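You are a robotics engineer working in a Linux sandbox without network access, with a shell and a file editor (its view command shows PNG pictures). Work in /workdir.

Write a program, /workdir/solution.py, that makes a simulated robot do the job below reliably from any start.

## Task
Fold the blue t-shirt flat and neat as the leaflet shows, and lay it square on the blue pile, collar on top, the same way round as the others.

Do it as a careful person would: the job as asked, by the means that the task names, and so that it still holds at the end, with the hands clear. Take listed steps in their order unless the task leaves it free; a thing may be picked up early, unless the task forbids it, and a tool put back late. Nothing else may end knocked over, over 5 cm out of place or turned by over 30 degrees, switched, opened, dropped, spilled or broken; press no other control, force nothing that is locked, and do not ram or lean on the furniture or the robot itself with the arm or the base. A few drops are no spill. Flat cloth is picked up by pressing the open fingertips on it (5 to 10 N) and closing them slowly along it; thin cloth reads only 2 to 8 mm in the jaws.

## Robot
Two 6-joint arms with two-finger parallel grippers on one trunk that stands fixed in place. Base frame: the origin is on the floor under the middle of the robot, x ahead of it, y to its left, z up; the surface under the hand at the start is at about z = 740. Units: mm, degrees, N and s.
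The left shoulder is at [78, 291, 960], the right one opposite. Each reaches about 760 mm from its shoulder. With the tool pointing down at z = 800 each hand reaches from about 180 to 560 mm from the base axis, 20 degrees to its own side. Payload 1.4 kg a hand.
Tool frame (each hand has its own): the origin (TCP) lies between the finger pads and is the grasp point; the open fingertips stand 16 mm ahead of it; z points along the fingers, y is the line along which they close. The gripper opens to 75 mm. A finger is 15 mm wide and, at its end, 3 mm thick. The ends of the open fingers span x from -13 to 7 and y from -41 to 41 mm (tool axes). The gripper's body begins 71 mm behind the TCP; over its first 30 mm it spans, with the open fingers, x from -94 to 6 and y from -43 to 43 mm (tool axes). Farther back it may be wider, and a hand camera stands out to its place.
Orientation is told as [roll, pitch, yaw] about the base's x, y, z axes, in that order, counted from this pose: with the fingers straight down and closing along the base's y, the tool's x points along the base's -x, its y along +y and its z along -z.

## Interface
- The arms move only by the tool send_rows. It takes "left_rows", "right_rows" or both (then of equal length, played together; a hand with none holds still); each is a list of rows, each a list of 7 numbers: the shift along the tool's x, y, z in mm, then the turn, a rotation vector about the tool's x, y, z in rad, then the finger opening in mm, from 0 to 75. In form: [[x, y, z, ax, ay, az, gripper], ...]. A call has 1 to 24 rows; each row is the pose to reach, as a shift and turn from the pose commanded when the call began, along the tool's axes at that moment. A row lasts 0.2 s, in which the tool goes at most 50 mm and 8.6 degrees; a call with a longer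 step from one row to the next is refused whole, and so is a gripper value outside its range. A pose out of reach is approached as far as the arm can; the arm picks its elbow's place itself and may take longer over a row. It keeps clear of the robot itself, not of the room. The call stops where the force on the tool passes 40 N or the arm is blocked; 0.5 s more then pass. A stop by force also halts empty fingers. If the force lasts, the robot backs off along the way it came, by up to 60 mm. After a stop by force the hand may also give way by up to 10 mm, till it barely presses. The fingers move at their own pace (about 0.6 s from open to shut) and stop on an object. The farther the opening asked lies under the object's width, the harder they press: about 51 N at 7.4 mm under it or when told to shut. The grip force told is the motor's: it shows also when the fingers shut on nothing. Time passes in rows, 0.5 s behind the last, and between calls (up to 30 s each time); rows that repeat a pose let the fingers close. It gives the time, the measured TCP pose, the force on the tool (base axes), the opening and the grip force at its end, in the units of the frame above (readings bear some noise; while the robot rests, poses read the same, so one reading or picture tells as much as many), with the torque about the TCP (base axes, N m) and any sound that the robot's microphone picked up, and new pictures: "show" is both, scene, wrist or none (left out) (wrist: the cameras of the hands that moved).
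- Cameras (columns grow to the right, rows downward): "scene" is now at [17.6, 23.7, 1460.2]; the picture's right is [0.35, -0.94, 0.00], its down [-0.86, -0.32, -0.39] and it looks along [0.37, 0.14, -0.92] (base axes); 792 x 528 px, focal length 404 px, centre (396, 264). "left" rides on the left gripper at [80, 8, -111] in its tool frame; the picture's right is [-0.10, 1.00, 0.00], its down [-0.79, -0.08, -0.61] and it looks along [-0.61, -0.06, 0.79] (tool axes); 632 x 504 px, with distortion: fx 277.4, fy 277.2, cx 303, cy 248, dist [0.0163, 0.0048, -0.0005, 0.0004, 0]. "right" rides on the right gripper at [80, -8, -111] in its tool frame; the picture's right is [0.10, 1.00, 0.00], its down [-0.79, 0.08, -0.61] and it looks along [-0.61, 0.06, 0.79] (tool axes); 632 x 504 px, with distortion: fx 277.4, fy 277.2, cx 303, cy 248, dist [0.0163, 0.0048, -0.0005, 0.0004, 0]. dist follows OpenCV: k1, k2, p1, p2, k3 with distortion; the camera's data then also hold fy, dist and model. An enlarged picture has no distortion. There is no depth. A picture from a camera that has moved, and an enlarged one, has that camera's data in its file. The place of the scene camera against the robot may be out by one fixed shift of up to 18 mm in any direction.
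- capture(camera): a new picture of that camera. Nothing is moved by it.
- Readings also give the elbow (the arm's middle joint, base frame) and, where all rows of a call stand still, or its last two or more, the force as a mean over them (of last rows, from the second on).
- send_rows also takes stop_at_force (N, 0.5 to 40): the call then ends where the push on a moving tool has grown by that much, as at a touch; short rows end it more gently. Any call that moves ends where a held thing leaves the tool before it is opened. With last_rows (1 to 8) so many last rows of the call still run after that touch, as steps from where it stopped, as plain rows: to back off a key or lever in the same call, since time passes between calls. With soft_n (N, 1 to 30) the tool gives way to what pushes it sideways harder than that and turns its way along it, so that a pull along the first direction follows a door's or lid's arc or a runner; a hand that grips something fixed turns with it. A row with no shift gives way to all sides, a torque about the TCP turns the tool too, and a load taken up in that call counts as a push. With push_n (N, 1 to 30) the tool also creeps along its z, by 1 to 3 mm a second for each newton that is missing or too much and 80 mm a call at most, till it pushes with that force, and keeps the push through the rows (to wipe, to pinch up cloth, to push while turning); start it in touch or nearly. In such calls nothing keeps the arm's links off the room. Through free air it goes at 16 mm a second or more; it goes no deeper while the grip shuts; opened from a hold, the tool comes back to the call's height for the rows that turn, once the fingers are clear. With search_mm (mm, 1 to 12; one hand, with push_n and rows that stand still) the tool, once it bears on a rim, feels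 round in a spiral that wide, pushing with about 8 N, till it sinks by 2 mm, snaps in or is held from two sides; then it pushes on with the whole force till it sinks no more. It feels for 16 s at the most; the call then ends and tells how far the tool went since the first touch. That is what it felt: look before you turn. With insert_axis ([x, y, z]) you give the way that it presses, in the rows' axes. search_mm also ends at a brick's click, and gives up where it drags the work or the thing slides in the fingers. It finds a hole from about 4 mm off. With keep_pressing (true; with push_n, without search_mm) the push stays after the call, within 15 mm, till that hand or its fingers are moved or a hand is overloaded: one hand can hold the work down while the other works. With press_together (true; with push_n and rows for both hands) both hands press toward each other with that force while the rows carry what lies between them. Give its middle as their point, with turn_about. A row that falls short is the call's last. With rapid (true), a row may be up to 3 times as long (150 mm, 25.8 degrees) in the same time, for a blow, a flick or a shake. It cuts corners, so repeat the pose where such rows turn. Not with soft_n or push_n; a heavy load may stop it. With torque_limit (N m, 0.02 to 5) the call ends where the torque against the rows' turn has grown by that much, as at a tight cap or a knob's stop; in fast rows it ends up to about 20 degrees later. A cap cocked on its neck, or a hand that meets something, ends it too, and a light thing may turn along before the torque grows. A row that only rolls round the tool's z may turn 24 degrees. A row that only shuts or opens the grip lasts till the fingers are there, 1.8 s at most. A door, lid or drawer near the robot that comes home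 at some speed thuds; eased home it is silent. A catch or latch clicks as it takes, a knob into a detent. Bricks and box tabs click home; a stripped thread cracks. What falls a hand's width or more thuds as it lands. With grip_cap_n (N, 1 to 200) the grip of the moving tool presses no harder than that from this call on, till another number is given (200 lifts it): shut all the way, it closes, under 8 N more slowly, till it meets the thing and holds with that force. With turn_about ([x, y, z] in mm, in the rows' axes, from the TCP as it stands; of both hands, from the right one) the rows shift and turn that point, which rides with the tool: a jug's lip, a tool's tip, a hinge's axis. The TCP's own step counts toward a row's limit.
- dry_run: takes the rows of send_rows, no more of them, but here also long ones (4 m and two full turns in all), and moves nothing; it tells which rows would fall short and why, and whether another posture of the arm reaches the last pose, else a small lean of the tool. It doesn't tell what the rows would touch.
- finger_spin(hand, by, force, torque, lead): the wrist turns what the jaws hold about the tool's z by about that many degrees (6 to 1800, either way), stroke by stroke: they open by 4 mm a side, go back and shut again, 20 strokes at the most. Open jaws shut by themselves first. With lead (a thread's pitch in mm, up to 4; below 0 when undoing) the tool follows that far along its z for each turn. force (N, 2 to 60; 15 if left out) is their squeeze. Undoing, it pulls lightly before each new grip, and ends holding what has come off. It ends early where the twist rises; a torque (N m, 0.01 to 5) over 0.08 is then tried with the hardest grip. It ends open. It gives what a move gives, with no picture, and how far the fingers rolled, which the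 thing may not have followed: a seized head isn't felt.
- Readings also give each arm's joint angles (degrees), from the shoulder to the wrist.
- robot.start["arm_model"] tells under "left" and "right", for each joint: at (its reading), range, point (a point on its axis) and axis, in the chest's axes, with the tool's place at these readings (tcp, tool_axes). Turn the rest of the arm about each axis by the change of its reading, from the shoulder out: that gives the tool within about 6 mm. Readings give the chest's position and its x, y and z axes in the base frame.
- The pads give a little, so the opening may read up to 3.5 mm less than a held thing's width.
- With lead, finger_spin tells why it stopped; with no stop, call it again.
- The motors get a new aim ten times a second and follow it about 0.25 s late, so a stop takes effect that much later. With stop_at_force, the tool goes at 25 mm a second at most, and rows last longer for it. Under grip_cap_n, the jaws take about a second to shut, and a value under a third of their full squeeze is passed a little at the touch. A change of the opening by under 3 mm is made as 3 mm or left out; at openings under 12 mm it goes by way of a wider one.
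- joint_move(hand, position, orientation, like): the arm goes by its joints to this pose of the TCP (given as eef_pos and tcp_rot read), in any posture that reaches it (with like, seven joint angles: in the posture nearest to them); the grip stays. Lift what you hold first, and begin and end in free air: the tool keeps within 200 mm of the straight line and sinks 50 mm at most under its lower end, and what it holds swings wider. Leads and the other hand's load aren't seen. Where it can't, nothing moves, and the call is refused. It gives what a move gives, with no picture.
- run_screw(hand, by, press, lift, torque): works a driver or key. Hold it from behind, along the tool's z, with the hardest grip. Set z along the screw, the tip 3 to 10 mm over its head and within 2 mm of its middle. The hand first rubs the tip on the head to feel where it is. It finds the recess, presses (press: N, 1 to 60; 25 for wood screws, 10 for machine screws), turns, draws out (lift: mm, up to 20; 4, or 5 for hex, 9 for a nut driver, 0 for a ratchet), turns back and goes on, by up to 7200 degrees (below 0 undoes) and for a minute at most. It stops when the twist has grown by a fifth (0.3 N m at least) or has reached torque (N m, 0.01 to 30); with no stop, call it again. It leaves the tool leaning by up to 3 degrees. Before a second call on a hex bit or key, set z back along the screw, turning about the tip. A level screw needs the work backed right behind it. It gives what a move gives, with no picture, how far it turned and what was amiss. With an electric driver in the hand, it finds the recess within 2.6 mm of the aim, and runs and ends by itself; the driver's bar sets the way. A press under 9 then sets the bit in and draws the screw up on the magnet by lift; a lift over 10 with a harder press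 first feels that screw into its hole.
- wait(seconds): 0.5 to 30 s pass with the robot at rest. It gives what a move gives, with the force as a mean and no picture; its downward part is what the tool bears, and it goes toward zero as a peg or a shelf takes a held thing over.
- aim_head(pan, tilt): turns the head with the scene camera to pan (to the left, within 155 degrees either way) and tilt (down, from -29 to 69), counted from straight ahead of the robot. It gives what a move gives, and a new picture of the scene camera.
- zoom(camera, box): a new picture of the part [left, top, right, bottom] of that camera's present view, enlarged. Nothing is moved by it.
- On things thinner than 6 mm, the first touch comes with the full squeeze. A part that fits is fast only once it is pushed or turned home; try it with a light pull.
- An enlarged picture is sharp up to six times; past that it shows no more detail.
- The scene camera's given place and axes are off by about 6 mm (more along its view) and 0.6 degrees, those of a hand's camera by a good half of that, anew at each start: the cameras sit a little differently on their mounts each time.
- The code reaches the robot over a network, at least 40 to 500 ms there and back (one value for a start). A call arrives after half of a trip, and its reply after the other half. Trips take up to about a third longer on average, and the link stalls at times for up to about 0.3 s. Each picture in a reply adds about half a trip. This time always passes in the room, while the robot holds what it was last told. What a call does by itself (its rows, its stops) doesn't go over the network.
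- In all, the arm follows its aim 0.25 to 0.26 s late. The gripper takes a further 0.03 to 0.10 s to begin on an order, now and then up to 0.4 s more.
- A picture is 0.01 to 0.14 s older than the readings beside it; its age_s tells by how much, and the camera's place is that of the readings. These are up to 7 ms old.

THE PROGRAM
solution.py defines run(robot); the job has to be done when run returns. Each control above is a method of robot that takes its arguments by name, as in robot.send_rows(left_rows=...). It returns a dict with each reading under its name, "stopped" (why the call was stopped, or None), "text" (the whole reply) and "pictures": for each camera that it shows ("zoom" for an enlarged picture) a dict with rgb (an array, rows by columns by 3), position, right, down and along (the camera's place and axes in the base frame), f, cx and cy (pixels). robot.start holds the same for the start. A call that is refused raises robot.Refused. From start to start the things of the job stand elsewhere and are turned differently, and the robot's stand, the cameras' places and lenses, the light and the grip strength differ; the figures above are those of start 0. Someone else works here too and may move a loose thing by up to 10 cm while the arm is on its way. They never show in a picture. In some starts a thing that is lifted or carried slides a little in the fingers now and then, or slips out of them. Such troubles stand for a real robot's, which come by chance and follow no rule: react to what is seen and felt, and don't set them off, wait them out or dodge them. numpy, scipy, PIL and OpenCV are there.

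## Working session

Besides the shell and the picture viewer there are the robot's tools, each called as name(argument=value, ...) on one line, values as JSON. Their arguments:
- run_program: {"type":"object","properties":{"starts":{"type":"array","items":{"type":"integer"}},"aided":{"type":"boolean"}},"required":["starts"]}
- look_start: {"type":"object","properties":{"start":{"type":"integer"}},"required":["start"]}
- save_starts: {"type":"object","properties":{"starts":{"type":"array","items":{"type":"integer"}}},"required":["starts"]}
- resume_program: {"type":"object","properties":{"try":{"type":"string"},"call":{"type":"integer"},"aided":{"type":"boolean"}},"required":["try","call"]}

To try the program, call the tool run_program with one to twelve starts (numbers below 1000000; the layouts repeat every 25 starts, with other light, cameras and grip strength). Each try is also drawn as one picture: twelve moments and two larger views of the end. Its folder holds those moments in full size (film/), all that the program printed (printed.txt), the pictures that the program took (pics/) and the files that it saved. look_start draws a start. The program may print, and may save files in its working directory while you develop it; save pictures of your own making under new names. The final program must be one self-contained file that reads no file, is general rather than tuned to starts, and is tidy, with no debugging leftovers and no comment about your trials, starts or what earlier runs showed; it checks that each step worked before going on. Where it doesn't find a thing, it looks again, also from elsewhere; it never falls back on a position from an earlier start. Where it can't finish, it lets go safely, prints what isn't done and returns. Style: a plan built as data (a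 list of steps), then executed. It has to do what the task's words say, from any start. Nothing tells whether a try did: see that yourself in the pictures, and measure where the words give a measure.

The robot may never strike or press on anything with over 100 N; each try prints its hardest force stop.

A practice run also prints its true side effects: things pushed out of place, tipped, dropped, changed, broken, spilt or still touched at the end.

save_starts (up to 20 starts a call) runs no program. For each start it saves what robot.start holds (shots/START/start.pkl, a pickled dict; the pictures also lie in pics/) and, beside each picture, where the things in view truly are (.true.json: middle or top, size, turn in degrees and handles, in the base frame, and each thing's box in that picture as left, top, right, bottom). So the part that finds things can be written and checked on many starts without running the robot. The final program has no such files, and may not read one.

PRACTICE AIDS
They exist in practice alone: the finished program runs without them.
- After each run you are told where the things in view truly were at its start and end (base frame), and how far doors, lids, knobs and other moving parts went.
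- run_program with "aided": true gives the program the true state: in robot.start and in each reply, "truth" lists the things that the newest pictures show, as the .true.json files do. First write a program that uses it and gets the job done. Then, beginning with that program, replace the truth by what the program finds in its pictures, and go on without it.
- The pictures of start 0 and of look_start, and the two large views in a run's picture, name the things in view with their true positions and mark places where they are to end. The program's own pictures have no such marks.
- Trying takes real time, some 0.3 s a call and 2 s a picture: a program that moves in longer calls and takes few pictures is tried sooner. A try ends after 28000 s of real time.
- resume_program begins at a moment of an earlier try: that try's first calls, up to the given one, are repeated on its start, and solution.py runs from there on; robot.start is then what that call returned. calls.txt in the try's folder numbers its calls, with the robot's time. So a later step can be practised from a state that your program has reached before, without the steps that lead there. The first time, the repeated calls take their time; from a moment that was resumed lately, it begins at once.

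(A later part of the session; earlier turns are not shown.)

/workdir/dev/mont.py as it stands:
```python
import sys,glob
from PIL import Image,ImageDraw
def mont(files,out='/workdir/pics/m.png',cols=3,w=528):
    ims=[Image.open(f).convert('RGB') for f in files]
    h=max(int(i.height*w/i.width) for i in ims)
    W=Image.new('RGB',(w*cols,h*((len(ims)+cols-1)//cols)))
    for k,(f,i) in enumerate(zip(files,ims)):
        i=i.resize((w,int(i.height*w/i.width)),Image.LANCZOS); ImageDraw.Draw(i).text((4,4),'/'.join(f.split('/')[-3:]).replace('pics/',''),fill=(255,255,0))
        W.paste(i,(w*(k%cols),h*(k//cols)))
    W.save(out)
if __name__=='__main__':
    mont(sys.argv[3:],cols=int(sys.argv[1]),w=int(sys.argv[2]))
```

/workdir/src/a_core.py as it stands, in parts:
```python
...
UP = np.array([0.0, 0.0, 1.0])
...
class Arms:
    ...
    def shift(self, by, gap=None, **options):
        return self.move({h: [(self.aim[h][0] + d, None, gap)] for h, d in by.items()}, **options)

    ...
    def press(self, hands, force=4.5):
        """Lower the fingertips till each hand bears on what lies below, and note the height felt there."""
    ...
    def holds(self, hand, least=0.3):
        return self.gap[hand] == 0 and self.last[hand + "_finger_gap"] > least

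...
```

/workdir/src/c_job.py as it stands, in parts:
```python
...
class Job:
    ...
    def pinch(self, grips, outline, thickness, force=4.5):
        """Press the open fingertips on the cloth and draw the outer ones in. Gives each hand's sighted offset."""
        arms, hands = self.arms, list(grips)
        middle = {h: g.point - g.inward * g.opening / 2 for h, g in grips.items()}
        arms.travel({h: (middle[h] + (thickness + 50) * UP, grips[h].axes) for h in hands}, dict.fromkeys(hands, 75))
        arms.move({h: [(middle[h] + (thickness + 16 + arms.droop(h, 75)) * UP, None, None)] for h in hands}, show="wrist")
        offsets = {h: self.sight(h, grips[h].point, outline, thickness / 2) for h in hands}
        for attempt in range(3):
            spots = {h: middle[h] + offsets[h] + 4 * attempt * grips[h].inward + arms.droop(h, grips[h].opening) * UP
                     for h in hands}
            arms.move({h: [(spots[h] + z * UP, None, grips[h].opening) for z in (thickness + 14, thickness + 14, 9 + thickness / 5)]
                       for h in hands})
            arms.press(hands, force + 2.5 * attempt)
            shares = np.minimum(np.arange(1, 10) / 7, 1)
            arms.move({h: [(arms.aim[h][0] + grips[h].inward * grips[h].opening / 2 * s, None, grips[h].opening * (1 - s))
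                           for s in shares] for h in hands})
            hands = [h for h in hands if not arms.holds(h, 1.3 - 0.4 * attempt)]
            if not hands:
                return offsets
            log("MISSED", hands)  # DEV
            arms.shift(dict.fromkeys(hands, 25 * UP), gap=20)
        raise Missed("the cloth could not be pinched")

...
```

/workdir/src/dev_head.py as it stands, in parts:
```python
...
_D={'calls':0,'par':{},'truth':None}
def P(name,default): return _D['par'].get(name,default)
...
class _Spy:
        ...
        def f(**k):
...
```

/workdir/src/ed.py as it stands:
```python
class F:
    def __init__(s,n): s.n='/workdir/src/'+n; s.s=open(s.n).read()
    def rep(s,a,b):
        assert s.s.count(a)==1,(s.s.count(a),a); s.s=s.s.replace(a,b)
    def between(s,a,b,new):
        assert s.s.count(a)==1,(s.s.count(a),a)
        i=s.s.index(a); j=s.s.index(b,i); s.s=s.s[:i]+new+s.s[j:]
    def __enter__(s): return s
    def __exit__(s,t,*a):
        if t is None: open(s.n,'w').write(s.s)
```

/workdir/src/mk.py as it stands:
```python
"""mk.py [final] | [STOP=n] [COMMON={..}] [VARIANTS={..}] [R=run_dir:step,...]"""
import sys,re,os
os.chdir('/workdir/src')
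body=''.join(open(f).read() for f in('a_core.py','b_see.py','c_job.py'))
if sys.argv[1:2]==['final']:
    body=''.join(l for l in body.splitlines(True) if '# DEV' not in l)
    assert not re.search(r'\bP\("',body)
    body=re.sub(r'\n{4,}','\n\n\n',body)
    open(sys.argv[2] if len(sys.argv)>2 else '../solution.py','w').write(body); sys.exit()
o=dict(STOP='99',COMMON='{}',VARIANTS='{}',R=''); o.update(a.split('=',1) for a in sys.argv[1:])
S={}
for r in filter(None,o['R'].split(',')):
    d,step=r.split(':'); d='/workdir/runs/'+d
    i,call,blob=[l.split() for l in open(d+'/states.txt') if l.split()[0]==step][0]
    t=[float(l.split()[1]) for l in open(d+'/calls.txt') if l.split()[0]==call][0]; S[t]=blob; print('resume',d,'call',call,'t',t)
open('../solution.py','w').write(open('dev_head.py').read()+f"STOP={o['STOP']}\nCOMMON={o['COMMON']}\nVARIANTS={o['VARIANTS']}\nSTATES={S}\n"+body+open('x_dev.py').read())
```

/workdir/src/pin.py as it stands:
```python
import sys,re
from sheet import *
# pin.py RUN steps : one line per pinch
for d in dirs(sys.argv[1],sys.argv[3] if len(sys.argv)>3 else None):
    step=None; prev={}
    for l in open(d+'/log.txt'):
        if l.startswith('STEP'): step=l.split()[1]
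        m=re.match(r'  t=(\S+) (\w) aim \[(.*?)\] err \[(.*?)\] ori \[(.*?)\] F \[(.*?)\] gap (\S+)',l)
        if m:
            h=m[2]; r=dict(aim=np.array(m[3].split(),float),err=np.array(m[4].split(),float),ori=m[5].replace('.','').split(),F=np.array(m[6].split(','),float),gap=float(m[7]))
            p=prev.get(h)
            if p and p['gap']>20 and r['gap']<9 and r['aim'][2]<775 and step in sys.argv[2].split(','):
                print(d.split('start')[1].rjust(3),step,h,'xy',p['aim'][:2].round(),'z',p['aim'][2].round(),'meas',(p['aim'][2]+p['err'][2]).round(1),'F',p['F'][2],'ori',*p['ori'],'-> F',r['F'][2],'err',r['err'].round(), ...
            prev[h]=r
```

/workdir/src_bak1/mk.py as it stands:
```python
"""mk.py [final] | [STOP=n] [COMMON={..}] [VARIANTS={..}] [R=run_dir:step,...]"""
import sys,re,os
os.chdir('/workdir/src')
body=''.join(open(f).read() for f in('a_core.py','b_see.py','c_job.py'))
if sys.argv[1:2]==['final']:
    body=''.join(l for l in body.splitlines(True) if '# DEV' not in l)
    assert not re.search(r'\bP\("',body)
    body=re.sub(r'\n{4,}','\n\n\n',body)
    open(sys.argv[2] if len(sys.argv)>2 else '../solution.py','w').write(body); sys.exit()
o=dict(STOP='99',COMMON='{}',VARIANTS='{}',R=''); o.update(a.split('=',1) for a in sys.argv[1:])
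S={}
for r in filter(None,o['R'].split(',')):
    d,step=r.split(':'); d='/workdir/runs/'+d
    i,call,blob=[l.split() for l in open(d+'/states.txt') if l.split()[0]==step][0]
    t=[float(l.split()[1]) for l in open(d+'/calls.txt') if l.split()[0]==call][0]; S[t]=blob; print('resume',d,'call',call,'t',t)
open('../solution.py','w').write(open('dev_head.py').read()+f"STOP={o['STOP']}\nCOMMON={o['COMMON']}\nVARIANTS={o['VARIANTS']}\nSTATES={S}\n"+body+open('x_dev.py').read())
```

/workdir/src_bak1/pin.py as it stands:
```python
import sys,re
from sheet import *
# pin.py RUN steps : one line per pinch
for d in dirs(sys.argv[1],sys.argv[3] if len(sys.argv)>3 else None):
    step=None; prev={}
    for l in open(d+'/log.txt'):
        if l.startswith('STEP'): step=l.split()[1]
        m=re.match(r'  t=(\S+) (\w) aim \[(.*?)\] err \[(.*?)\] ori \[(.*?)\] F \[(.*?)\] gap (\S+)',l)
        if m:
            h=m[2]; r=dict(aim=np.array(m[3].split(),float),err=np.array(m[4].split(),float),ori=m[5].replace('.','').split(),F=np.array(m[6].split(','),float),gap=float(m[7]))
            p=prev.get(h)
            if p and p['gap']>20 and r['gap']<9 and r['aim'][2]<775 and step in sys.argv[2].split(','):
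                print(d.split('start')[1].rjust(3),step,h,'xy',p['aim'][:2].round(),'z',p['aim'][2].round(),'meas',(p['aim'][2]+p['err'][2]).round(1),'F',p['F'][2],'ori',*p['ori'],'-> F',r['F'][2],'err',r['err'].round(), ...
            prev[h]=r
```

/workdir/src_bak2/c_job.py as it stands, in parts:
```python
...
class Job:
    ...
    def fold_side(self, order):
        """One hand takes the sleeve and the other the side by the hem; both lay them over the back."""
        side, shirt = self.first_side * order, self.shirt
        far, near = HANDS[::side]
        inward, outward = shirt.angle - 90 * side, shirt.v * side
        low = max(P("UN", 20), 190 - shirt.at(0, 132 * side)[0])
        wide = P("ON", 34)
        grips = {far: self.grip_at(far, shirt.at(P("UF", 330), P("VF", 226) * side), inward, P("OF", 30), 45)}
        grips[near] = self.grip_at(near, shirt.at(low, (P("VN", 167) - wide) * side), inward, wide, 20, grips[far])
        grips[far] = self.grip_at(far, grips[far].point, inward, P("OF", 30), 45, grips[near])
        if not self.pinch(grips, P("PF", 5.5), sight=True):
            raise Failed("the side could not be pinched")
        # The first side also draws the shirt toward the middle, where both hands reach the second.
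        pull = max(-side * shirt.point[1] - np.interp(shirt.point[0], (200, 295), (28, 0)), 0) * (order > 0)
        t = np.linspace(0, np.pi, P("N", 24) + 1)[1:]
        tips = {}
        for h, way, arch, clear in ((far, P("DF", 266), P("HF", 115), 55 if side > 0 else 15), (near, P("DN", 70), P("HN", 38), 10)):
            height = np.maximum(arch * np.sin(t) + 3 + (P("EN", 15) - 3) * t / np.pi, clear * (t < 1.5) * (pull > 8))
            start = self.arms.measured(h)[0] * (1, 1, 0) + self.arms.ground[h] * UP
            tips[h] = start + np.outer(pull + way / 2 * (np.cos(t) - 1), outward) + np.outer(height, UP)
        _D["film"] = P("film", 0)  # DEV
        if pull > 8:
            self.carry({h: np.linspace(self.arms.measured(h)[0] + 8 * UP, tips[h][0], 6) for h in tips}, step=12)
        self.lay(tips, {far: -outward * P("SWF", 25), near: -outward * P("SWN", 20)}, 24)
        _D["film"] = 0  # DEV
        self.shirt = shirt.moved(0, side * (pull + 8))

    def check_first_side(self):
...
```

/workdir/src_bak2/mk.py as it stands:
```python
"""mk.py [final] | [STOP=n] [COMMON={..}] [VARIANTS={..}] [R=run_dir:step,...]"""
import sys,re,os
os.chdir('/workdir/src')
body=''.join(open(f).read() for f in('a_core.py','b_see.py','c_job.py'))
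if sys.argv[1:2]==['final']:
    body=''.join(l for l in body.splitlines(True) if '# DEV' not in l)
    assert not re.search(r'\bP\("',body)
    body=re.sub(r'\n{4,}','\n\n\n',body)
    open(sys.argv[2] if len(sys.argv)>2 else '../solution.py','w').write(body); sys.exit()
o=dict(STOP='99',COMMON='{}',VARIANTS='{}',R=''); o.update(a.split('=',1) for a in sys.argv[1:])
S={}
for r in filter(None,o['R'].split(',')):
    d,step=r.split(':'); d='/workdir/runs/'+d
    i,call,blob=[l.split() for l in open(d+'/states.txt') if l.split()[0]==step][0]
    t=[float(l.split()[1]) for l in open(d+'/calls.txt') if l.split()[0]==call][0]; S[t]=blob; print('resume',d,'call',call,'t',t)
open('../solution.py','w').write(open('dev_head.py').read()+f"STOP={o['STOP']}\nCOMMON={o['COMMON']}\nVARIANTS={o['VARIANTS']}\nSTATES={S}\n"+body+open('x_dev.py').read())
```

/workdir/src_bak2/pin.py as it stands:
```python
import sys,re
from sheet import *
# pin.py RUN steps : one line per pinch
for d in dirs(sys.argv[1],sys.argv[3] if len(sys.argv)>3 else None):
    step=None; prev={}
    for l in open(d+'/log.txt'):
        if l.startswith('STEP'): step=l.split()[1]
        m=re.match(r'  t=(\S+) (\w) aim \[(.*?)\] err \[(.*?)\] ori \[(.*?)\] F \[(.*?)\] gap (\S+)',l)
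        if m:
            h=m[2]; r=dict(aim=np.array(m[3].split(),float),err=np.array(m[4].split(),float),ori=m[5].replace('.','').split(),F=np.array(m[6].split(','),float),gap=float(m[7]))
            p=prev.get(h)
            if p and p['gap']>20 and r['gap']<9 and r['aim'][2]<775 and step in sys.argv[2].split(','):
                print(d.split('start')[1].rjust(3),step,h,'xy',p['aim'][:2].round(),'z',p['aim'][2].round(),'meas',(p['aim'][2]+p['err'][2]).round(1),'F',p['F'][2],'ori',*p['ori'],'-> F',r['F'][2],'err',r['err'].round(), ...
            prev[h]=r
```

View /workdir/runs/037_start119/film.png

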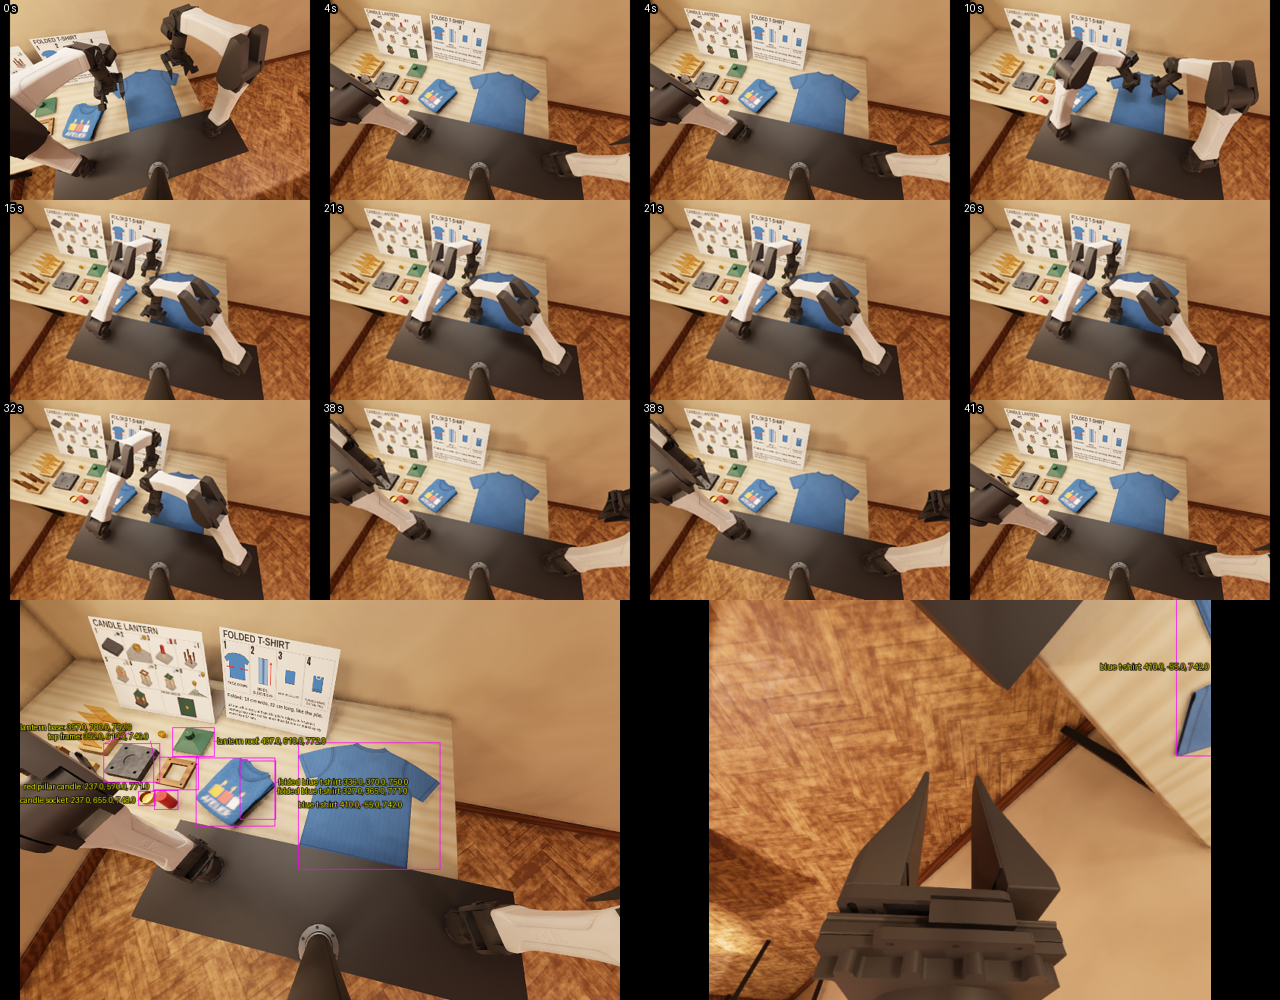

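```bash
cd /workdir/src; for s in 119 103; do echo == $s; awk '/^STEP 2/{p=1} /^STEP 5/{p=0} p' ../runs/037_start$s/log.txt | grep -v "hardest press" | cut -c1-170 | grep -v "^zoom\|^course\|TRUTH" | grep -v "^  t=.* l aim" | head -48; done
```

```text
== 119
STEP 2 fold the first side and sleeve in call 6 t 10.0 layout 19 {} error [16.  -0.9  3.6]
grip left [512.5 175.2 740. ] off 0.0 yaw -0.48 tilt 0.0 room 30
grip right [201.7  84.8 740. ] off -10.0 yaw -190.48 tilt 35.0 room 2
grip left [512.5 175.2 740. ] off 0.0 yaw -0.48 tilt 0.0 room 23
  t=14.1 r aim [204.8 101.5 794. ] err [-0.4  0.4  0.8] ori [169.  35.   0.] F [-0.3, 0.3, 0.2] gap 74.9
  t=15.1 r aim [204.8 101.5 760. ] err [-1.1  0.2  1.5] ori [169.  35.   0.] F [-0.4, -0.8, 0.6] gap 74.9
sighted left [ 0. -2.] 0.45
sighted right [-16.  13.] 0.63
  t=16.7 r aim [202.3 102.6 760.2] err [0. 0. 0.] ori [170.  35.   0.] F [-0.5, -0.9, 0.5] gap 33.6
> right hand out of reach, approached as far as the arm can: row 1 (row 1: the arm would meet the robot's body; short by 18.0 mm and 0.0 degrees)
  t=17.5 r aim [202.3 102.6 757.3] err [0.2 0.4 0.8] ori [170.  35.   0.] F [0.2, -0.1, 1.4] gap 33.6
  t=18.3 r aim [202.3 102.6 754.5] err [0.  0.6 0.7] ori [169.  35.   0.] F [-0.5, 0.2, 0.1] gap 33.6
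  t=19.1 r aim [202.3 102.6 751.7] err [0.  0.6 3.5] ori [169.  35.   0.] F [0.3, -0.5, 0.5] gap 33.6
  t=19.9 r aim [202.3 102.6 748.8] err [0.  0.6 6.4] ori [169.  35.   0.] F [0.0, -0.6, -0.3] gap 33.6
  t=20.7 r aim [202.3 102.6 746. ] err [0.  0.6 9.2] ori [169.  35.   0.] F [0.2, 1.5, -0.1] gap 33.6
  t=21.5 r aim [202.3 103.2 755.2] err [0. 0. 0.] ori [169.  35.   0.] F [-0.1, -0.4, 0.4] gap 33.6
> right hand out of reach, approached as far as the arm can: row 1 (row 1: the arm would meet the robot's body; short by 3.0 mm and 0.0 degrees)
  t=22.3 r aim [202.3 103.2 752.3] err [0.  0.  2.7] ori [169.  35.   0.] F [-1.4, -0.3, -0.1] gap 33.6
  t=23.1 r aim [202.3 103.2 749.5] err [ 0.  -0.1  5.6] ori [169.  35.   0.] F [-0.3, -0.1, 0.9] gap 33.6
  t=23.9 r aim [202.3 103.2 746.7] err [ 0.  -0.1  8.4] ori [169.  35.   0.] F [0.0, 0.5, 0.6] gap 33.6
  t=24.7 r aim [202.3 103.2 743.8] err [ 0.  -0.1 11.3] ori [169.  35.   0.] F [0.1, -0.2, 0.6] gap 33.6
  t=25.5 r aim [202.3 103.2 741. ] err [ 0.  -0.1 14. ] ori [169.  35.   0.] F [0.3, 0.0, 0.6] gap 33.6
  t=26.3 r aim [202.3 103.2 738.1] err [ 0.  -0.1 16.8] ori [169.  35.   0.] F [-0.1, -0.4, -0.2] gap 33.6
  t=27.1 r aim [202.3 103.2 735.3] err [ 0.  -0.1 19.6] ori [169.  35.   0.] F [-0.7, -0.5, -0.9] gap 33.6
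  t=27.9 r aim [202.3 103.2 732.4] err [ 0.  -0.1 22.5] ori [169.  35.   0.] F [-0.2, -0.6, 0.4] gap 33.6
  t=28.8 r aim [202.3 103.2 729.6] err [ 0.  -0.1 25.3] ori [169.  35.   0.] F [-0.4, 0.1, 0.1] gap 33.6
  t=29.6 r aim [202.3 103.2 726.7] err [ 0.  -0.1 28.2] ori [169.  35.   0.] F [-0.5, -0.2, 0.3] gap 33.6
FAILED fold the first side and sleeve in the fingertips did not meet the table
  t=30.8 r aim [202.3 103.2 726.7] err [-0.1 -0.1 28.1] ori [169.  35.   0.] F [0.2, 0.4, 0.6] gap 29.4
  t=32.3 r aim [202.3 103.2 796.7] err [ 0.2 -0.2 25.6] ori [170.  35.   0.] F [0.9, 0.2, 0.5] gap 29.4
  t=37.8 r aim [ 265.1 -479.8  941.5] err [-0.2 -1.2 26.2] ori [-9.  2.  8.] F [1.8, -1.0, 0.0] gap 29.4
  t=39.9 r aim [ 130. -520.  965.] err [-0.4 -1.  26. ] ori [-60.  -0.   0.] F [-0.9, -1.1, 1.7] gap 29.4
  t=40.7 r aim [ 130. -520.  965.] err [-0.2  0.6 -0.4] ori [-60.  -0.   0.] F [1.0, -1.6, 0.0] gap 29.4
STEP 3 make room at the other corner call 30 t 40.7
STEP 4 fold the second side and sleeve in call 30 t 40.7
== 103
STEP 2 fold the first side and sleeve in call 6 t 9.5 layout 3 {} error [ 7.2  9.8 -3.6]
grip left [525.1 215.  740. ] off 0.0 yaw -0.38 tilt 0.0 room 20
grip right [214.4 124.1 740. ] off -5.0 yaw -5.38 tilt -15.0 room 2
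grip left [525.1 215.  740. ] off 0.0 yaw -0.38 tilt 0.0 room 11
  t=13.3 r aim [216. 141. 794.] err [-0.9 -0.9 -0.4] ori [ -5. -15.   0.] F [-1.9, -3.0, 0.4] gap 74.4
  t=14.3 r aim [216. 141. 760.] err [-1.3  1.3  1.7] ori [ -5. -15.   0.] F [-0.3, -0.6, 0.2] gap 74.4
sighted left [-1. 19.] 0.37
sighted right [ 14. -11.] 0.56
  t=15.6 r aim [230.  130.  749.8] err [0.5 0.6 0.5] ori [ -5. -15.   0.] F [0.5, 1.7, 1.0] gap 34.6
  t=16.4 r aim [230.  130.  746.7] err [-0.2  0.7  2.6] ori [ -5. -15.   0.] F [-0.7, -1.1, 3.2] gap 34.6
  t=17.1 r aim [230.  130.  743.6] err [-0.6  1.1  4.7] ori [ -5. -16.   0.] F [0.3, -1.7, 6.3] gap 34.6
  t=17.9 r aim [230.  130.  742.1] err [-0.4  0.9  5.9] ori [ -6. -16.   0.] F [1.1, -1.7, 7.7] gap 34.6
  t=21.7 r aim [228.4 113.1 742.1] err [-0.2  7.6  4.2] ori [ -5. -16.   1.] F [1.5, 1.9, 4.6] gap 0.0
MISSED ['right']
  t=23.0 r aim [228.4 113.1 767.1] err [-0.8  1.1 -0.4] ori [ -5. -16.   0.] F [1.5, -0.4, -0.3] gap 19.9
  t=24.1 r aim [229.7 126.  749.8] err [0.7 0.4 1.5] ori [ -5. -15.   0.] F [0.2, -0.6, 1.5] gap 34.1
  t=24.9 r aim [229.7 126.  746.7] err [ 0.4 -0.   2.5] ori [ -5. -15.   0.] F [-1.3, -1.6, 4.0] gap 34.1
  t=25.6 r aim [229.7 126.  743.7] err [0.  0.1 4.7] ori [ -6. -15.  -0.] F [0.8, -2.1, 5.0] gap 34.1
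  t=26.4 r aim [229.7 126.  740.6] err [-0.4  0.2  7.4] ori [ -6. -16.   0.] F [1.4, -2.2, 9.3] gap 34.1
  t=28.8 r aim [228.1 109.1 740.6] err [-0.7  9.2  5.3] ori [ -5. -16.   2.] F [1.6, 1.1, 5.5] gap 0.5
MISSED ['right']
  t=30.0 r aim [228.1 109.1 765.6] err [-0.6 -0.1 -1.7] ori [ -6. -15.   0.] F [-0.7, 0.0, -1.1] gap 20.4
  t=31.2 r aim [229.3 122.  749.8] err [-0.1 -1.   1.9] ori [ -5. -15.   0.] F [-1.3, -0.6, 0.8] gap 33.6
  t=31.9 r aim [229.3 122.  746.8] err [ 0.  -1.1  2.4] ori [ -6. -15.   0.] F [-1.1, -1.6, 3.1] gap 33.6
  t=32.7 r aim [229.3 122.  743.7] err [-0.9 -1.   4.8] ori [ -6. -15.  -0.] F [0.3, -2.5, 5.4] gap 33.6
  t=33.4 r aim [229.3 122.  740.7] err [-0.9 -1.   7.2] ori [ -6. -16.  -0.] F [1.6, -2.8, 8.2] gap 33.6
  t=34.2 r aim [229.3 122.  737.7] err [-2.  -0.7  9.9] ori [ -6. -16.  -0.] F [3.8, 0.1, 12.8] gap 33.6
  t=36.5 r aim [227.7 105.1 737.7] err [-2.4  8.7  7.7] ori [ -6. -17.   2.] F [1.5, 2.3, 9.9] gap 1.2
  t=42.1 r aim [225.   60.9 782.2] err [-0.7  0.6 -0.5] ori [-5. -4.  1.] F [1.0, 1.5, -0.9] gap 0.0
  t=44.2 r aim [224.9  51.9 762.6] err [-0.8 -0.7 -0.2] ori [-5. -0.  1.] F [0.3, 1.0, 1.1] gap 0.0
RETRY the cloth was not carried all the way
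  t=45.7 r aim [224.9  51.9 762.6] err [-0.8 -0.8 -0.2] ori [-5. -0.  1.] F [-0.7, 0.7, 0.9] gap 30.0
  t=47.0 r aim [224.9  51.9 832.6] err [ 0.5 -0.3  0.4] ori [-5. -1. 16.] F [1.4, 1.2, 0.0] gap 30.0
  t=51.3 r aim [ 130. -520.  965.] err [-0.4 -2.3 -2.6] ori [-60.   0.  -0.] F [-1.1, 0.4, -1.3] gap 30.0
half Spot((180.6,18.3),-2.7) 0.62 [142.5 120.5 101.5  99.5  97.5  97.5  97.5  97.5  96.5]
AGAIN fold the first side and sleeve in
grip left [520.7 228.7 740. ] off 0.0 yaw -2.66 tilt 0.0 room 30
grip right [206.7 150.2 740. ] off -10.0 yaw -12.66 tilt -20.0 room 1
grip left [520.7 228.7 740. ] off 0.0 yaw -2.66 tilt 0.0 room 8
  t=56.3 r aim [210.4 166.8 794. ] err [-0.7 -1.4 -0.2] ori [-12. -20.   0.] F [-0.9, -2.5, 0.3] gap 74.4
  t=57.2 r aim [210.4 166.8 760. ] err [-1.   0.6  0.5] ori [-12. -20.   0.] F [0.6, -1.1, 1.2] gap 74.4
sighted right [  2. -21.] 0.09
RETRY the cloth's edge is not where it was seen
  t=58.7 r aim [210.4 166.8 760. ] err [-1.3 -0.6 -1.4] ori [-13. -20.  -0.] F [1.1, 0.9, 0.1] gap 30.0
  t=60.0 r aim [210.4 166.8 830. ] err [-1.2 -1.  -2.4] ori [-13. -20.  -0.] F [-2.2, -2.7, -1.1] gap 30.0
  t=64.8 r aim [ 130. -520.  965.] err [1.5 0.1 1. ] ori [-60.  -0.   0.] F [-0.7, -0.8, 0.4] gap 30.0
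half Spot((179.8,18.3),-2.7) 0.62 [143.5 121.5 101.5  99.5  97.5  97.5  96.5  97.5  96.5]
AGAIN fold the first side and sleeve in
```

```bash
cd /workdir/src; python3 pin.py 037 2,4 | cut -c1-150
```

```text
100 2 r xy [ 608. -185.] z 743.0 meas 744.9 F 5.2 ori 5 20 0 -> F 2.2 err [ 3. -2.  2.] gap 2.1
100 2 l xy [ 284. -121.] z 745.0 meas 748.7 F 5.9 ori 5 -5 -0 -> F 6.1 err [-0. -6.  3.] gap 5.5
100 4 l xy [547. 292.] z 737.0 meas 741.7 F 8.5 ori 8 5 0 -> F 4.8 err [-2.  3.  5.] gap 3.4
100 4 r xy [250. 167.] z 745.0 meas 748.6 F 6.2 ori 178 20 -0 -> F 8.1 err [2. 7. 4.] gap 2.9
103 2 l xy [524. 249.] z 734.0 meas 740.3 F 7.1 ori -0 -0 0 -> F 8.7 err [-0.  3.  7.] gap 2.9
103 2 r xy [230. 130.] z 742.0 meas 748.0 F 7.7 ori -6 -16 0 -> F 4.6 err [-0.  8.  4.] gap 0.0
103 2 r xy [230. 126.] z 741.0 meas 748.0 F 9.3 ori -6 -16 0 -> F 5.5 err [-1.  9.  5.] gap 0.5
103 2 r xy [229. 122.] z 738.0 meas 747.6 F 12.8 ori -6 -16 -0 -> F 9.9 err [-2.  9.  8.] gap 1.2
104 2 l xy [561.  92.] z 743.0 meas 746.9 F 8.1 ori -0 15 -0 -> F 4.3 err [2. 2. 5.] gap 1.5
104 2 r xy [237.  17.] z 740.0 meas 744.0 F 7.6 ori -0 -10 0 -> F 6.1 err [-3.  6.  4.] gap 3.0
104 4 r xy [ 529. -266.] z 734.0 meas 740.5 F 10.6 ori -1 -0 0 -> F 9.7 err [-2. -4.  7.] gap 1.9
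104 4 l xy [ 214. -190.] z 743.0 meas 748.8 F 7.6 ori 14 -16 -0 -> F 5.4 err [-2. -6.  5.] gap 2.3
107 2 r xy [ 492. -190.] z 738.0 meas 742.2 F 6.4 ori -2 -5 0 -> F 5.1 err [-3. -3.  5.] gap 3.4
107 2 l xy [186. -96.] z 739.0 meas 749.9 F 6.8 ori 19 -37 -0 -> F 7.0 err [ -2. -10.  11.] gap 2.5
107 4 l xy [502. 261.] z 735.0 meas 740.4 F 7.1 ori 1 -5 -0 -> F 6.2 err [-3.  3.  6.] gap 2.5
107 4 r xy [197. 166.] z 742.0 meas 750.1 F 7.3 ori -19 -27 0 -> F 6.3 err [-2. 10.  9.] gap 2.2
108 2 r xy [ 619. -198.] z 732.0 meas 737.2 F 6.5 ori 1 25 -0 -> F 3.6 err [ 6. -2.  6.] gap 2.3
108 2 l xy [310. -96.] z 744.0 meas 744.3 F 5.0 ori 1 0 1 -> F 3.7 err [ 1. -4.  1.] gap 4.3
108 4 l xy [626. 249.] z 736.0 meas 743.3 F 9.5 ori 1 20 0 -> F 4.8 err [2. 6. 7.] gap 2.0
108 4 r xy [330. 146.] z 739.0 meas 743.2 F 7.0 ori -20 5 0 -> F 2.6 err [2. 6. 2.] gap 0.4
108 4 r xy [328. 142.] z 736.0 meas 742.2 F 8.3 ori -19 5 0 -> F 6.7 err [2. 6. 5.] gap 0.0
108 4 r xy [327. 139.] z 734.0 meas 741.9 F 10.5 ori -19 5 0 -> F 9.6 err [2. 7. 6.] gap 0.0
108 4 l xy [630. 253.] z 738.0 meas 744.1 F 6.3 ori -0 26 0 -> F 2.9 err [2. 5. 6.] gap 2.0
108 4 r xy [333. 166.] z 736.0 meas 744.2 F 7.0 ori -175 -22 -0 -> F 4.3 err [7. 8. 7.] gap 0.0
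108 4 r xy [333. 162.] z 732.0 meas 743.4 F 8.4 ori -175 -22 0 -> F 5.5 err [ 8. 10. 10.] gap 0.0
108 4 r xy [333. 158.] z 729.0 meas 742.9 F 11.2 ori -175 -24 0 -> F 5.7 err [11. 11. 13.] gap 2.0
109 2 l xy [511. 217.] z 738.0 meas 741.6 F 5.6 ori -0 0 -0 -> F 4.1 err [-2.  2.  4.] gap 2.8
109 2 r xy [201. 132.] z 741.0 meas 746.7 F 6.5 ori -10 -21 0 -> F 5.1 err [-2.  7.  6.] gap 2.8
109 4 r xy [ 521. -249.] z 737.0 meas 740.5 F 6.4 ori 1 -0 0 -> F 5.1 err [-1. -2.  4.] gap 2.6
109 4 l xy [ 210. -177.] z 740.0 meas 749.9 F 7.7 ori 11 -22 -0 -> F 8.2 err [-5. -8. 10.] gap 4.8
110 2 l xy [516. 109.] z 737.0 meas 741.6 F 6.7 ori 3 5 -0 -> F 5.9 err [-2.  3.  6.] gap 2.7
110 2 r xy [206.   7.] z 742.0 meas 746.0 F 9.0 ori -6 -15 0 -> F 9.1 err [-3.  5.  5.] gap 3.4
110 4 r xy [ 537. -246.] z 735.0 meas 740.7 F 6.0 ori 4 -0 0 -> F 4.7 err [-1. -4.  6.] gap 2.4
110 4 l xy [ 222. -176.] z 740.0 meas 748.8 F 6.9 ori 14 -16 -0 -> F 9.4 err [-2. -9.  9.] gap 3.1
112 2 r xy [ 633. -144.] z 739.0 meas 747.5 F 6.9 ori 0 31 0 -> F 5.6 err [ 7. -3.  8.] gap 2.5
112 2 l xy [314. -52.] z 741.0 meas 744.4 F 6.8 ori 0 5 -0 -> F 6.7 err [  1. -10.   4.] gap 2.8
112 4 l xy [613. 245.] z 738.0 meas 742.9 F 7.5 ori 2 20 -0 -> F 8.4 err [2. 4. 6.] gap 2.2
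112 4 r xy [306. 150.] z 740.0 meas 744.5 F 8.8 ori -8 -0 0 -> F 7.9 err [2. 9. 5.] gap 5.0
115 2 l xy [569. 181.] z 739.0 meas 743.9 F 7.7 ori -1 10 0 -> F 4.8 err [0. 4. 4.] gap 2.6
115 2 r xy [234. 118.] z 741.0 meas 746.0 F 8.0 ori -1 -10 0 -> F 4.4 err [-2.  5.  4.] gap 3.0
115 4 r xy [ 576. -266.] z 742.0 meas 742.3 F 10.7 ori -0 6 0 -> F 9.2 err [-5. -2.  1.] gap 1.9
115 4 l xy [ 247. -186.] z 766.0 meas 765.8 F 20.0 ori 15 -13 -2 -> F -0.5 err [  4.  12. -12.] gap 0.0
115 4 l xy [ 242. -183.] z 749.0 meas 748.0 F 9.7 ori 17 -12 2 -> F 10.5 err [ 2.  3. -1.] gap 1.9
115 4 l xy [ 223. -135.] z 739.0 meas 747.3 F 8.6 ori -5 -11 -1 -> F 8.6 err [-1. -8.  8.] gap 3.0
122 2 r xy [ 579. -194.] z 738.0 meas 742.8 F 7.4 ori 0 15 0 -> F 6.1 err [ 1. -3.  5.] gap 2.6
122 2 l xy [266. -99.] z 739.0 meas 745.0 F 8.7 ori 1 -11 -0 -> F 6.6 err [-3. -6.  5.] gap 1.4
122 2 r xy [ 580. -216.] z 738.0 meas 742.5 F 9.0 ori 0 10 0 -> F 5.1 err [ 0. -4.  5.] gap 2.7
122 2 l xy [ 269. -118.] z 739.0 meas 745.5 F 7.2 ori 0 -10 -0 -> F 5.8 err [-3. -8.  6.] gap 3.1
122 4 l xy [576. 253.] z 738.0 meas 741.0 F 5.1 ori 0 10 -0 -> F 4.0 err [-0.  3.  4.] gap 2.6
122 4 r xy [270. 162.] z 738.0 meas 745.8 F 9.6 ori -14 -11 0 -> F 6.4 err [-1.  8.  8.] gap 3.1
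124 2 r xy [ 549. -133.] z 736.0 meas 741.4 F 6.8 ori -2 10 0 -> F 6.5 err [-1. -3.  6.] gap 2.3
124 2 l xy [232. -35.] z 741.0 meas 744.6 F 5.9 ori -2 -10 -0 -> F 5.9 err [-2. -5.  4.] gap 3.1
124 4 l xy [542. 264.] z 735.0 meas 741.1 F 9.6 ori 0 5 -0 -> F 7.3 err [-1.  4.  6.] gap 2.3
124 4 r xy [227. 184.] z 738.0 meas 743.7 F 7.9 ori -10 -11 1 -> F 7.8 err [-2.  7.  6.] gap 4.3
```

```bash
cd /workdir/src; python3 - <<'E'
from ed import F
with F('c_job.py') as f:
    f.rep('''            arms.press(hands, force + 2.5 * attempt)
''','''            arms.press(hands, force + 2.5 * attempt)
            if P("pinchfilm", 0): arms.shift(dict.fromkeys(hands, 0 * UP), show="wrist"); _D["film"] = 3  # DEV
''')
    f.rep('''            hands = [h for h in hands if not arms.holds(h, 1.3 - 0.4 * attempt)]
''','''            _D["film"] = 0  # DEV
            hands = [h for h in hands if not arms.holds(h, 1.3 - 0.4 * attempt)]
''')
E
python3 mk.py STOP=4 'COMMON={"pinchfilm":1}' R=037_start108:4; grep -n "sighted\|^grip\|^STEP [2-5]\|^half" ../runs/037_start108/log.txt | head -40
```

```text
resume /workdir/runs/037_start108 call 25 t 43.8
23:STEP 2 fold the first side and sleeve in call 7 t 11.1 layout 8 {'PH': 12} error [  3.8 -12.8   0. ]
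24:grip right [ 628.1 -174.3  740. ] off 0.0 yaw 0.72 tilt 25.0 room 26
25:grip left [317.  -85.2 740. ] off 0.0 yaw 0.72 tilt 0.0 room 2
26:grip right [ 628.1 -174.3  740. ] off 0.0 yaw 0.72 tilt 25.0 room 16
32:sighted right [-9. -9.] 0.46
33:sighted left [-7.  6.] 0.69
68:half Spot((291.7,0.0),0.7) 0.87 [94.5 94.5 95.5 94.5 94.5 93.5 92.5 92.5 92.5]
69:STEP 3 make room at the other corner call 24 t 43.3
72:half Spot((291.7,0.0),0.7) 0.87 [94.5 94.5 95.5 94.5 94.5 93.5 92.5 92.5 92.5]
73:STEP 4 fold the second side and sleeve in call 25 t 43.3
74:grip left [618.9 230.1 740. ] off 0.0 yaw 0.72 tilt 20.0 room 17
75:grip right [310.1 133.3 740. ] off -20.0 yaw -19.28 tilt 5.0 room -1
76:grip left [618.9 230.1 740. ] off 0.0 yaw 0.72 tilt 20.0 room 17
81:sighted left [7. 4.] 0.59
82:sighted right [14. -3.] 0.55
126:half Spot((290.0,10.7),-0.1) 0.81 [169.5 169.5 169.5 169.5 168.5 169.5 233.5 245.5 185.5]
128:grip left [620.4 236.2 740. ] off 0.0 yaw -0.1 tilt 25.0 room 35
129:grip right [310.2 143.7 740. ] off 5.0 yaw -175.1 tilt -20.0 room -1
130:grip left [620.4 236.2 740. ] off 0.0 yaw -0.1 tilt 25.0 room 22
137:sighted left [10.  2.] 0.48
138:sighted right [24.  5.] 0.48
193:half Spot((291.8,29.7),-3.3) 0.7 [100.5  97.5 101.5 102.5 104.5 105.5 107.5 109.5 110.5]
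195:STEP 5 make room at the hem call 90 t 140.6
204:sighted left [-3. 14.] 0.66
205:sighted right [ 0. -5.] 0.22
289:sighted left [-1.  2.] 0.6
290:sighted right [  8. -21.] 0.57
```

resume_program(try="037_start108", call=25, aided=true)

```text
start 108: the program ran to its end; ended at 102 s after 40 calls; force stops 0; side effects: none; picture: runs/038_start108/film.png
truly, at the start (base frame, mm): blue t-shirt middle [528.0, 50.0, 742.0], its own corners (two of the hem, then the upper outer ends) [[297.0, -116.0, 742.0], [296.0, 217.0, 742.0], [643.0, 303.0, 743.0], [643.0, -202.0, 743.0]], the middle of its top edge [731.0, 50.0, 742.0], 100% lying open
truly, at the end (base frame, mm): blue t-shirt middle [520.0, 20.0, 748.0], its own corners (two of the hem, then the upper outer ends) [[293.0, -19.0, 768.0], [311.0, 92.0, 752.0], [630.0, 12.0, 780.0], [618.0, 46.0, 759.0]], the middle of its top edge [720.0, 18.0, 742.0], 52% lying open; red pillar candle middle [337.0, 670.0, 771.0], turned 90.0 degrees; candle socket middle [337.0, 755.0, 748.0], turned 90.0 degrees
The shirt is folded and lies on the pile.
```

```bash
cd /workdir/src; grep -v "^zoom\|^course\|TRUTH" ../runs/038_start108/log.txt | grep -v "^  t=.* l aim" | cut -c1-150 | head -30; ls ../runs/038_start108/pics; python3 ../dev/mont.py 4 480 ../runs/038_start108/pics/*right.png
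```

```text
STEP 4 fold the second side and sleeve in call 25 t 43.8 layout 8 {'pinchfilm': 1} error [  3.8 -12.8   0. ]
grip left [618.9 230.1 740. ] off 0.0 yaw 0.72 tilt 20.0 room 17
grip right [310.1 133.3 740. ] off -20.0 yaw -19.28 tilt 5.0 room -1
grip left [618.9 230.1 740. ] off 0.0 yaw 0.72 tilt 20.0 room 17
  t=48.6 r aim [315.7 149.3 794. ] err [-0.7 -1.7 -1.5] ori [-19.   5.  -0.] F [0.8, 0.9, -0.1] gap 74.9
  t=49.6 r aim [315.7 149.3 760. ] err [-0.6 -0.7 -0.2] ori [-19.   5.   0.] F [-1.2, -1.6, -0.4] gap 74.9
sighted left [8. 4.] 0.6
sighted right [15. -2.] 0.55
  t=51.1 r aim [330.7 147.3 749.8] err [1.7 2.  1.5] ori [-20.   5.   1.] F [-0.6, 0.7, 0.0] gap 33.9
  t=52.0 r aim [330.7 147.3 746.3] err [0.9 0.7 1.6] ori [-20.   5.   0.] F [-2.2, -1.2, -0.2] gap 33.9
  t=52.8 r aim [330.7 147.3 742.8] err [1.1 0.3 1.7] ori [-20.   5.   0.] F [-0.1, -1.3, 0.8] gap 33.9
  t=53.7 r aim [330.7 147.3 739.3] err [ 0.7 -0.5  3.7] ori [-20.   5.   0.] F [-0.6, 0.1, 6.2] gap 33.9
  t=55.4 r aim [330.7 147.3 739.3] err [ 0.6 -0.7  3.4] ori [-20.   5.   0.] F [-0.4, -1.6, 4.4] gap 33.9
  t=56.9 r aim [328.3 140.4 739.3] err [0.  3.  3.1] ori [-19.   4.   1.] F [0.3, -0.9, 1.8] gap 19.1
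  t=58.8 r aim [325.9 133.6 739.3] err [1.2 4.3 2.3] ori [-20.   5.   1.] F [0.8, 0.0, 2.5] gap 3.9
  t=60.2 r aim [325.1 131.3 739.3] err [1.4 4.4 2. ] ori [-20.   5.   1.] F [-0.4, 1.4, 4.6] gap 0.0
MISSED ['left', 'right']
  t=61.3 r aim [325.1 131.3 764.3] err [-1.2 -0.6 -1.1] ori [-20.   4.   0.] F [2.1, 2.7, -1.6] gap 19.9
  t=62.5 r aim [329.4 143.5 749.8] err [-1.3 -1.8  0.5] ori [-19.   5.   0.] F [0.7, 1.3, -0.2] gap 33.9
  t=63.5 r aim [329.4 143.5 746.3] err [-0.9 -1.4  0.5] ori [-19.   5.   0.] F [0.3, -0.4, 0.6] gap 33.9
  t=64.3 r aim [329.4 143.5 742.9] err [-0.4 -1.8  1.2] ori [-19.   5.   0.] F [0.9, -0.7, 1.6] gap 33.9
  t=65.4 r aim [329.4 143.5 739.4] err [-0.8 -1.5  3.6] ori [-19.   5.  -0.] F [-0.5, -1.4, 5.6] gap 33.9
  t=66.2 r aim [329.4 143.5 737.7] err [-1.1 -1.9  4.6] ori [-19.   5.  -0.] F [-1.0, -2.9, 5.8] gap 33.9
  t=67.3 r aim [329.4 143.5 736. ] err [-1.2 -1.5  6.4] ori [-19.   5.  -0.] F [2.5, 0.4, 9.7] gap 33.9
  t=68.1 r aim [329.4 143.5 736. ] err [-1.  -1.7  6.1] ori [-19.   5.  -0.] F [0.3, -1.1, 8.6] gap 33.9
  t=69.5 r aim [327.  136.7 736. ] err [-0.2  1.9  5.9] ori [-19.   5.   0.] F [1.3, 0.6, 7.2] gap 17.9
  t=71.4 r aim [324.6 129.8 736. ] err [1.3 5.9 5.2] ori [-19.   4.   1.] F [0.8, 1.6, 7.6] gap 5.1
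  t=72.8 r aim [323.8 127.5 736. ] err [2.  6.7 4.9] ori [-19.   5.   2.] F [0.1, 0.6, 4.4] gap 0.0
MISSED ['right']
  t=74.3 r aim [323.8 127.5 761. ] err [-0.8 -0.3 -1.3] ori [-19.   4.   0.] F [-0.2, -0.2, 0.0] gap 19.9
033_zoom.json
033_zoom.png
036_left.json
036_left.png
036_right.json
036_right.png
043_left.json
043_left.png
043_right.json
043_right.png
045_left.json
045_left.png
045_right.json
045_right.png
046_left.json
046_left.png
046_right.json
046_right.png
047_left.json
047_left.png
047_right.json
047_right.png
057_left.json
057_left.png
057_right.json
057_right.png
058_left.json
058_left.png
058_right.json
058_right.png
059_left.json
059_left.png
059_right.json
059_right.png
060_left.json
060_left.png
060_right.json
060_right.png
071_right.json
071_right.png
072_right.json
072_right.png
073_right.json
073_right.png
075_right.json
075_right.png
083_zoom.json
083_zoom.png
```

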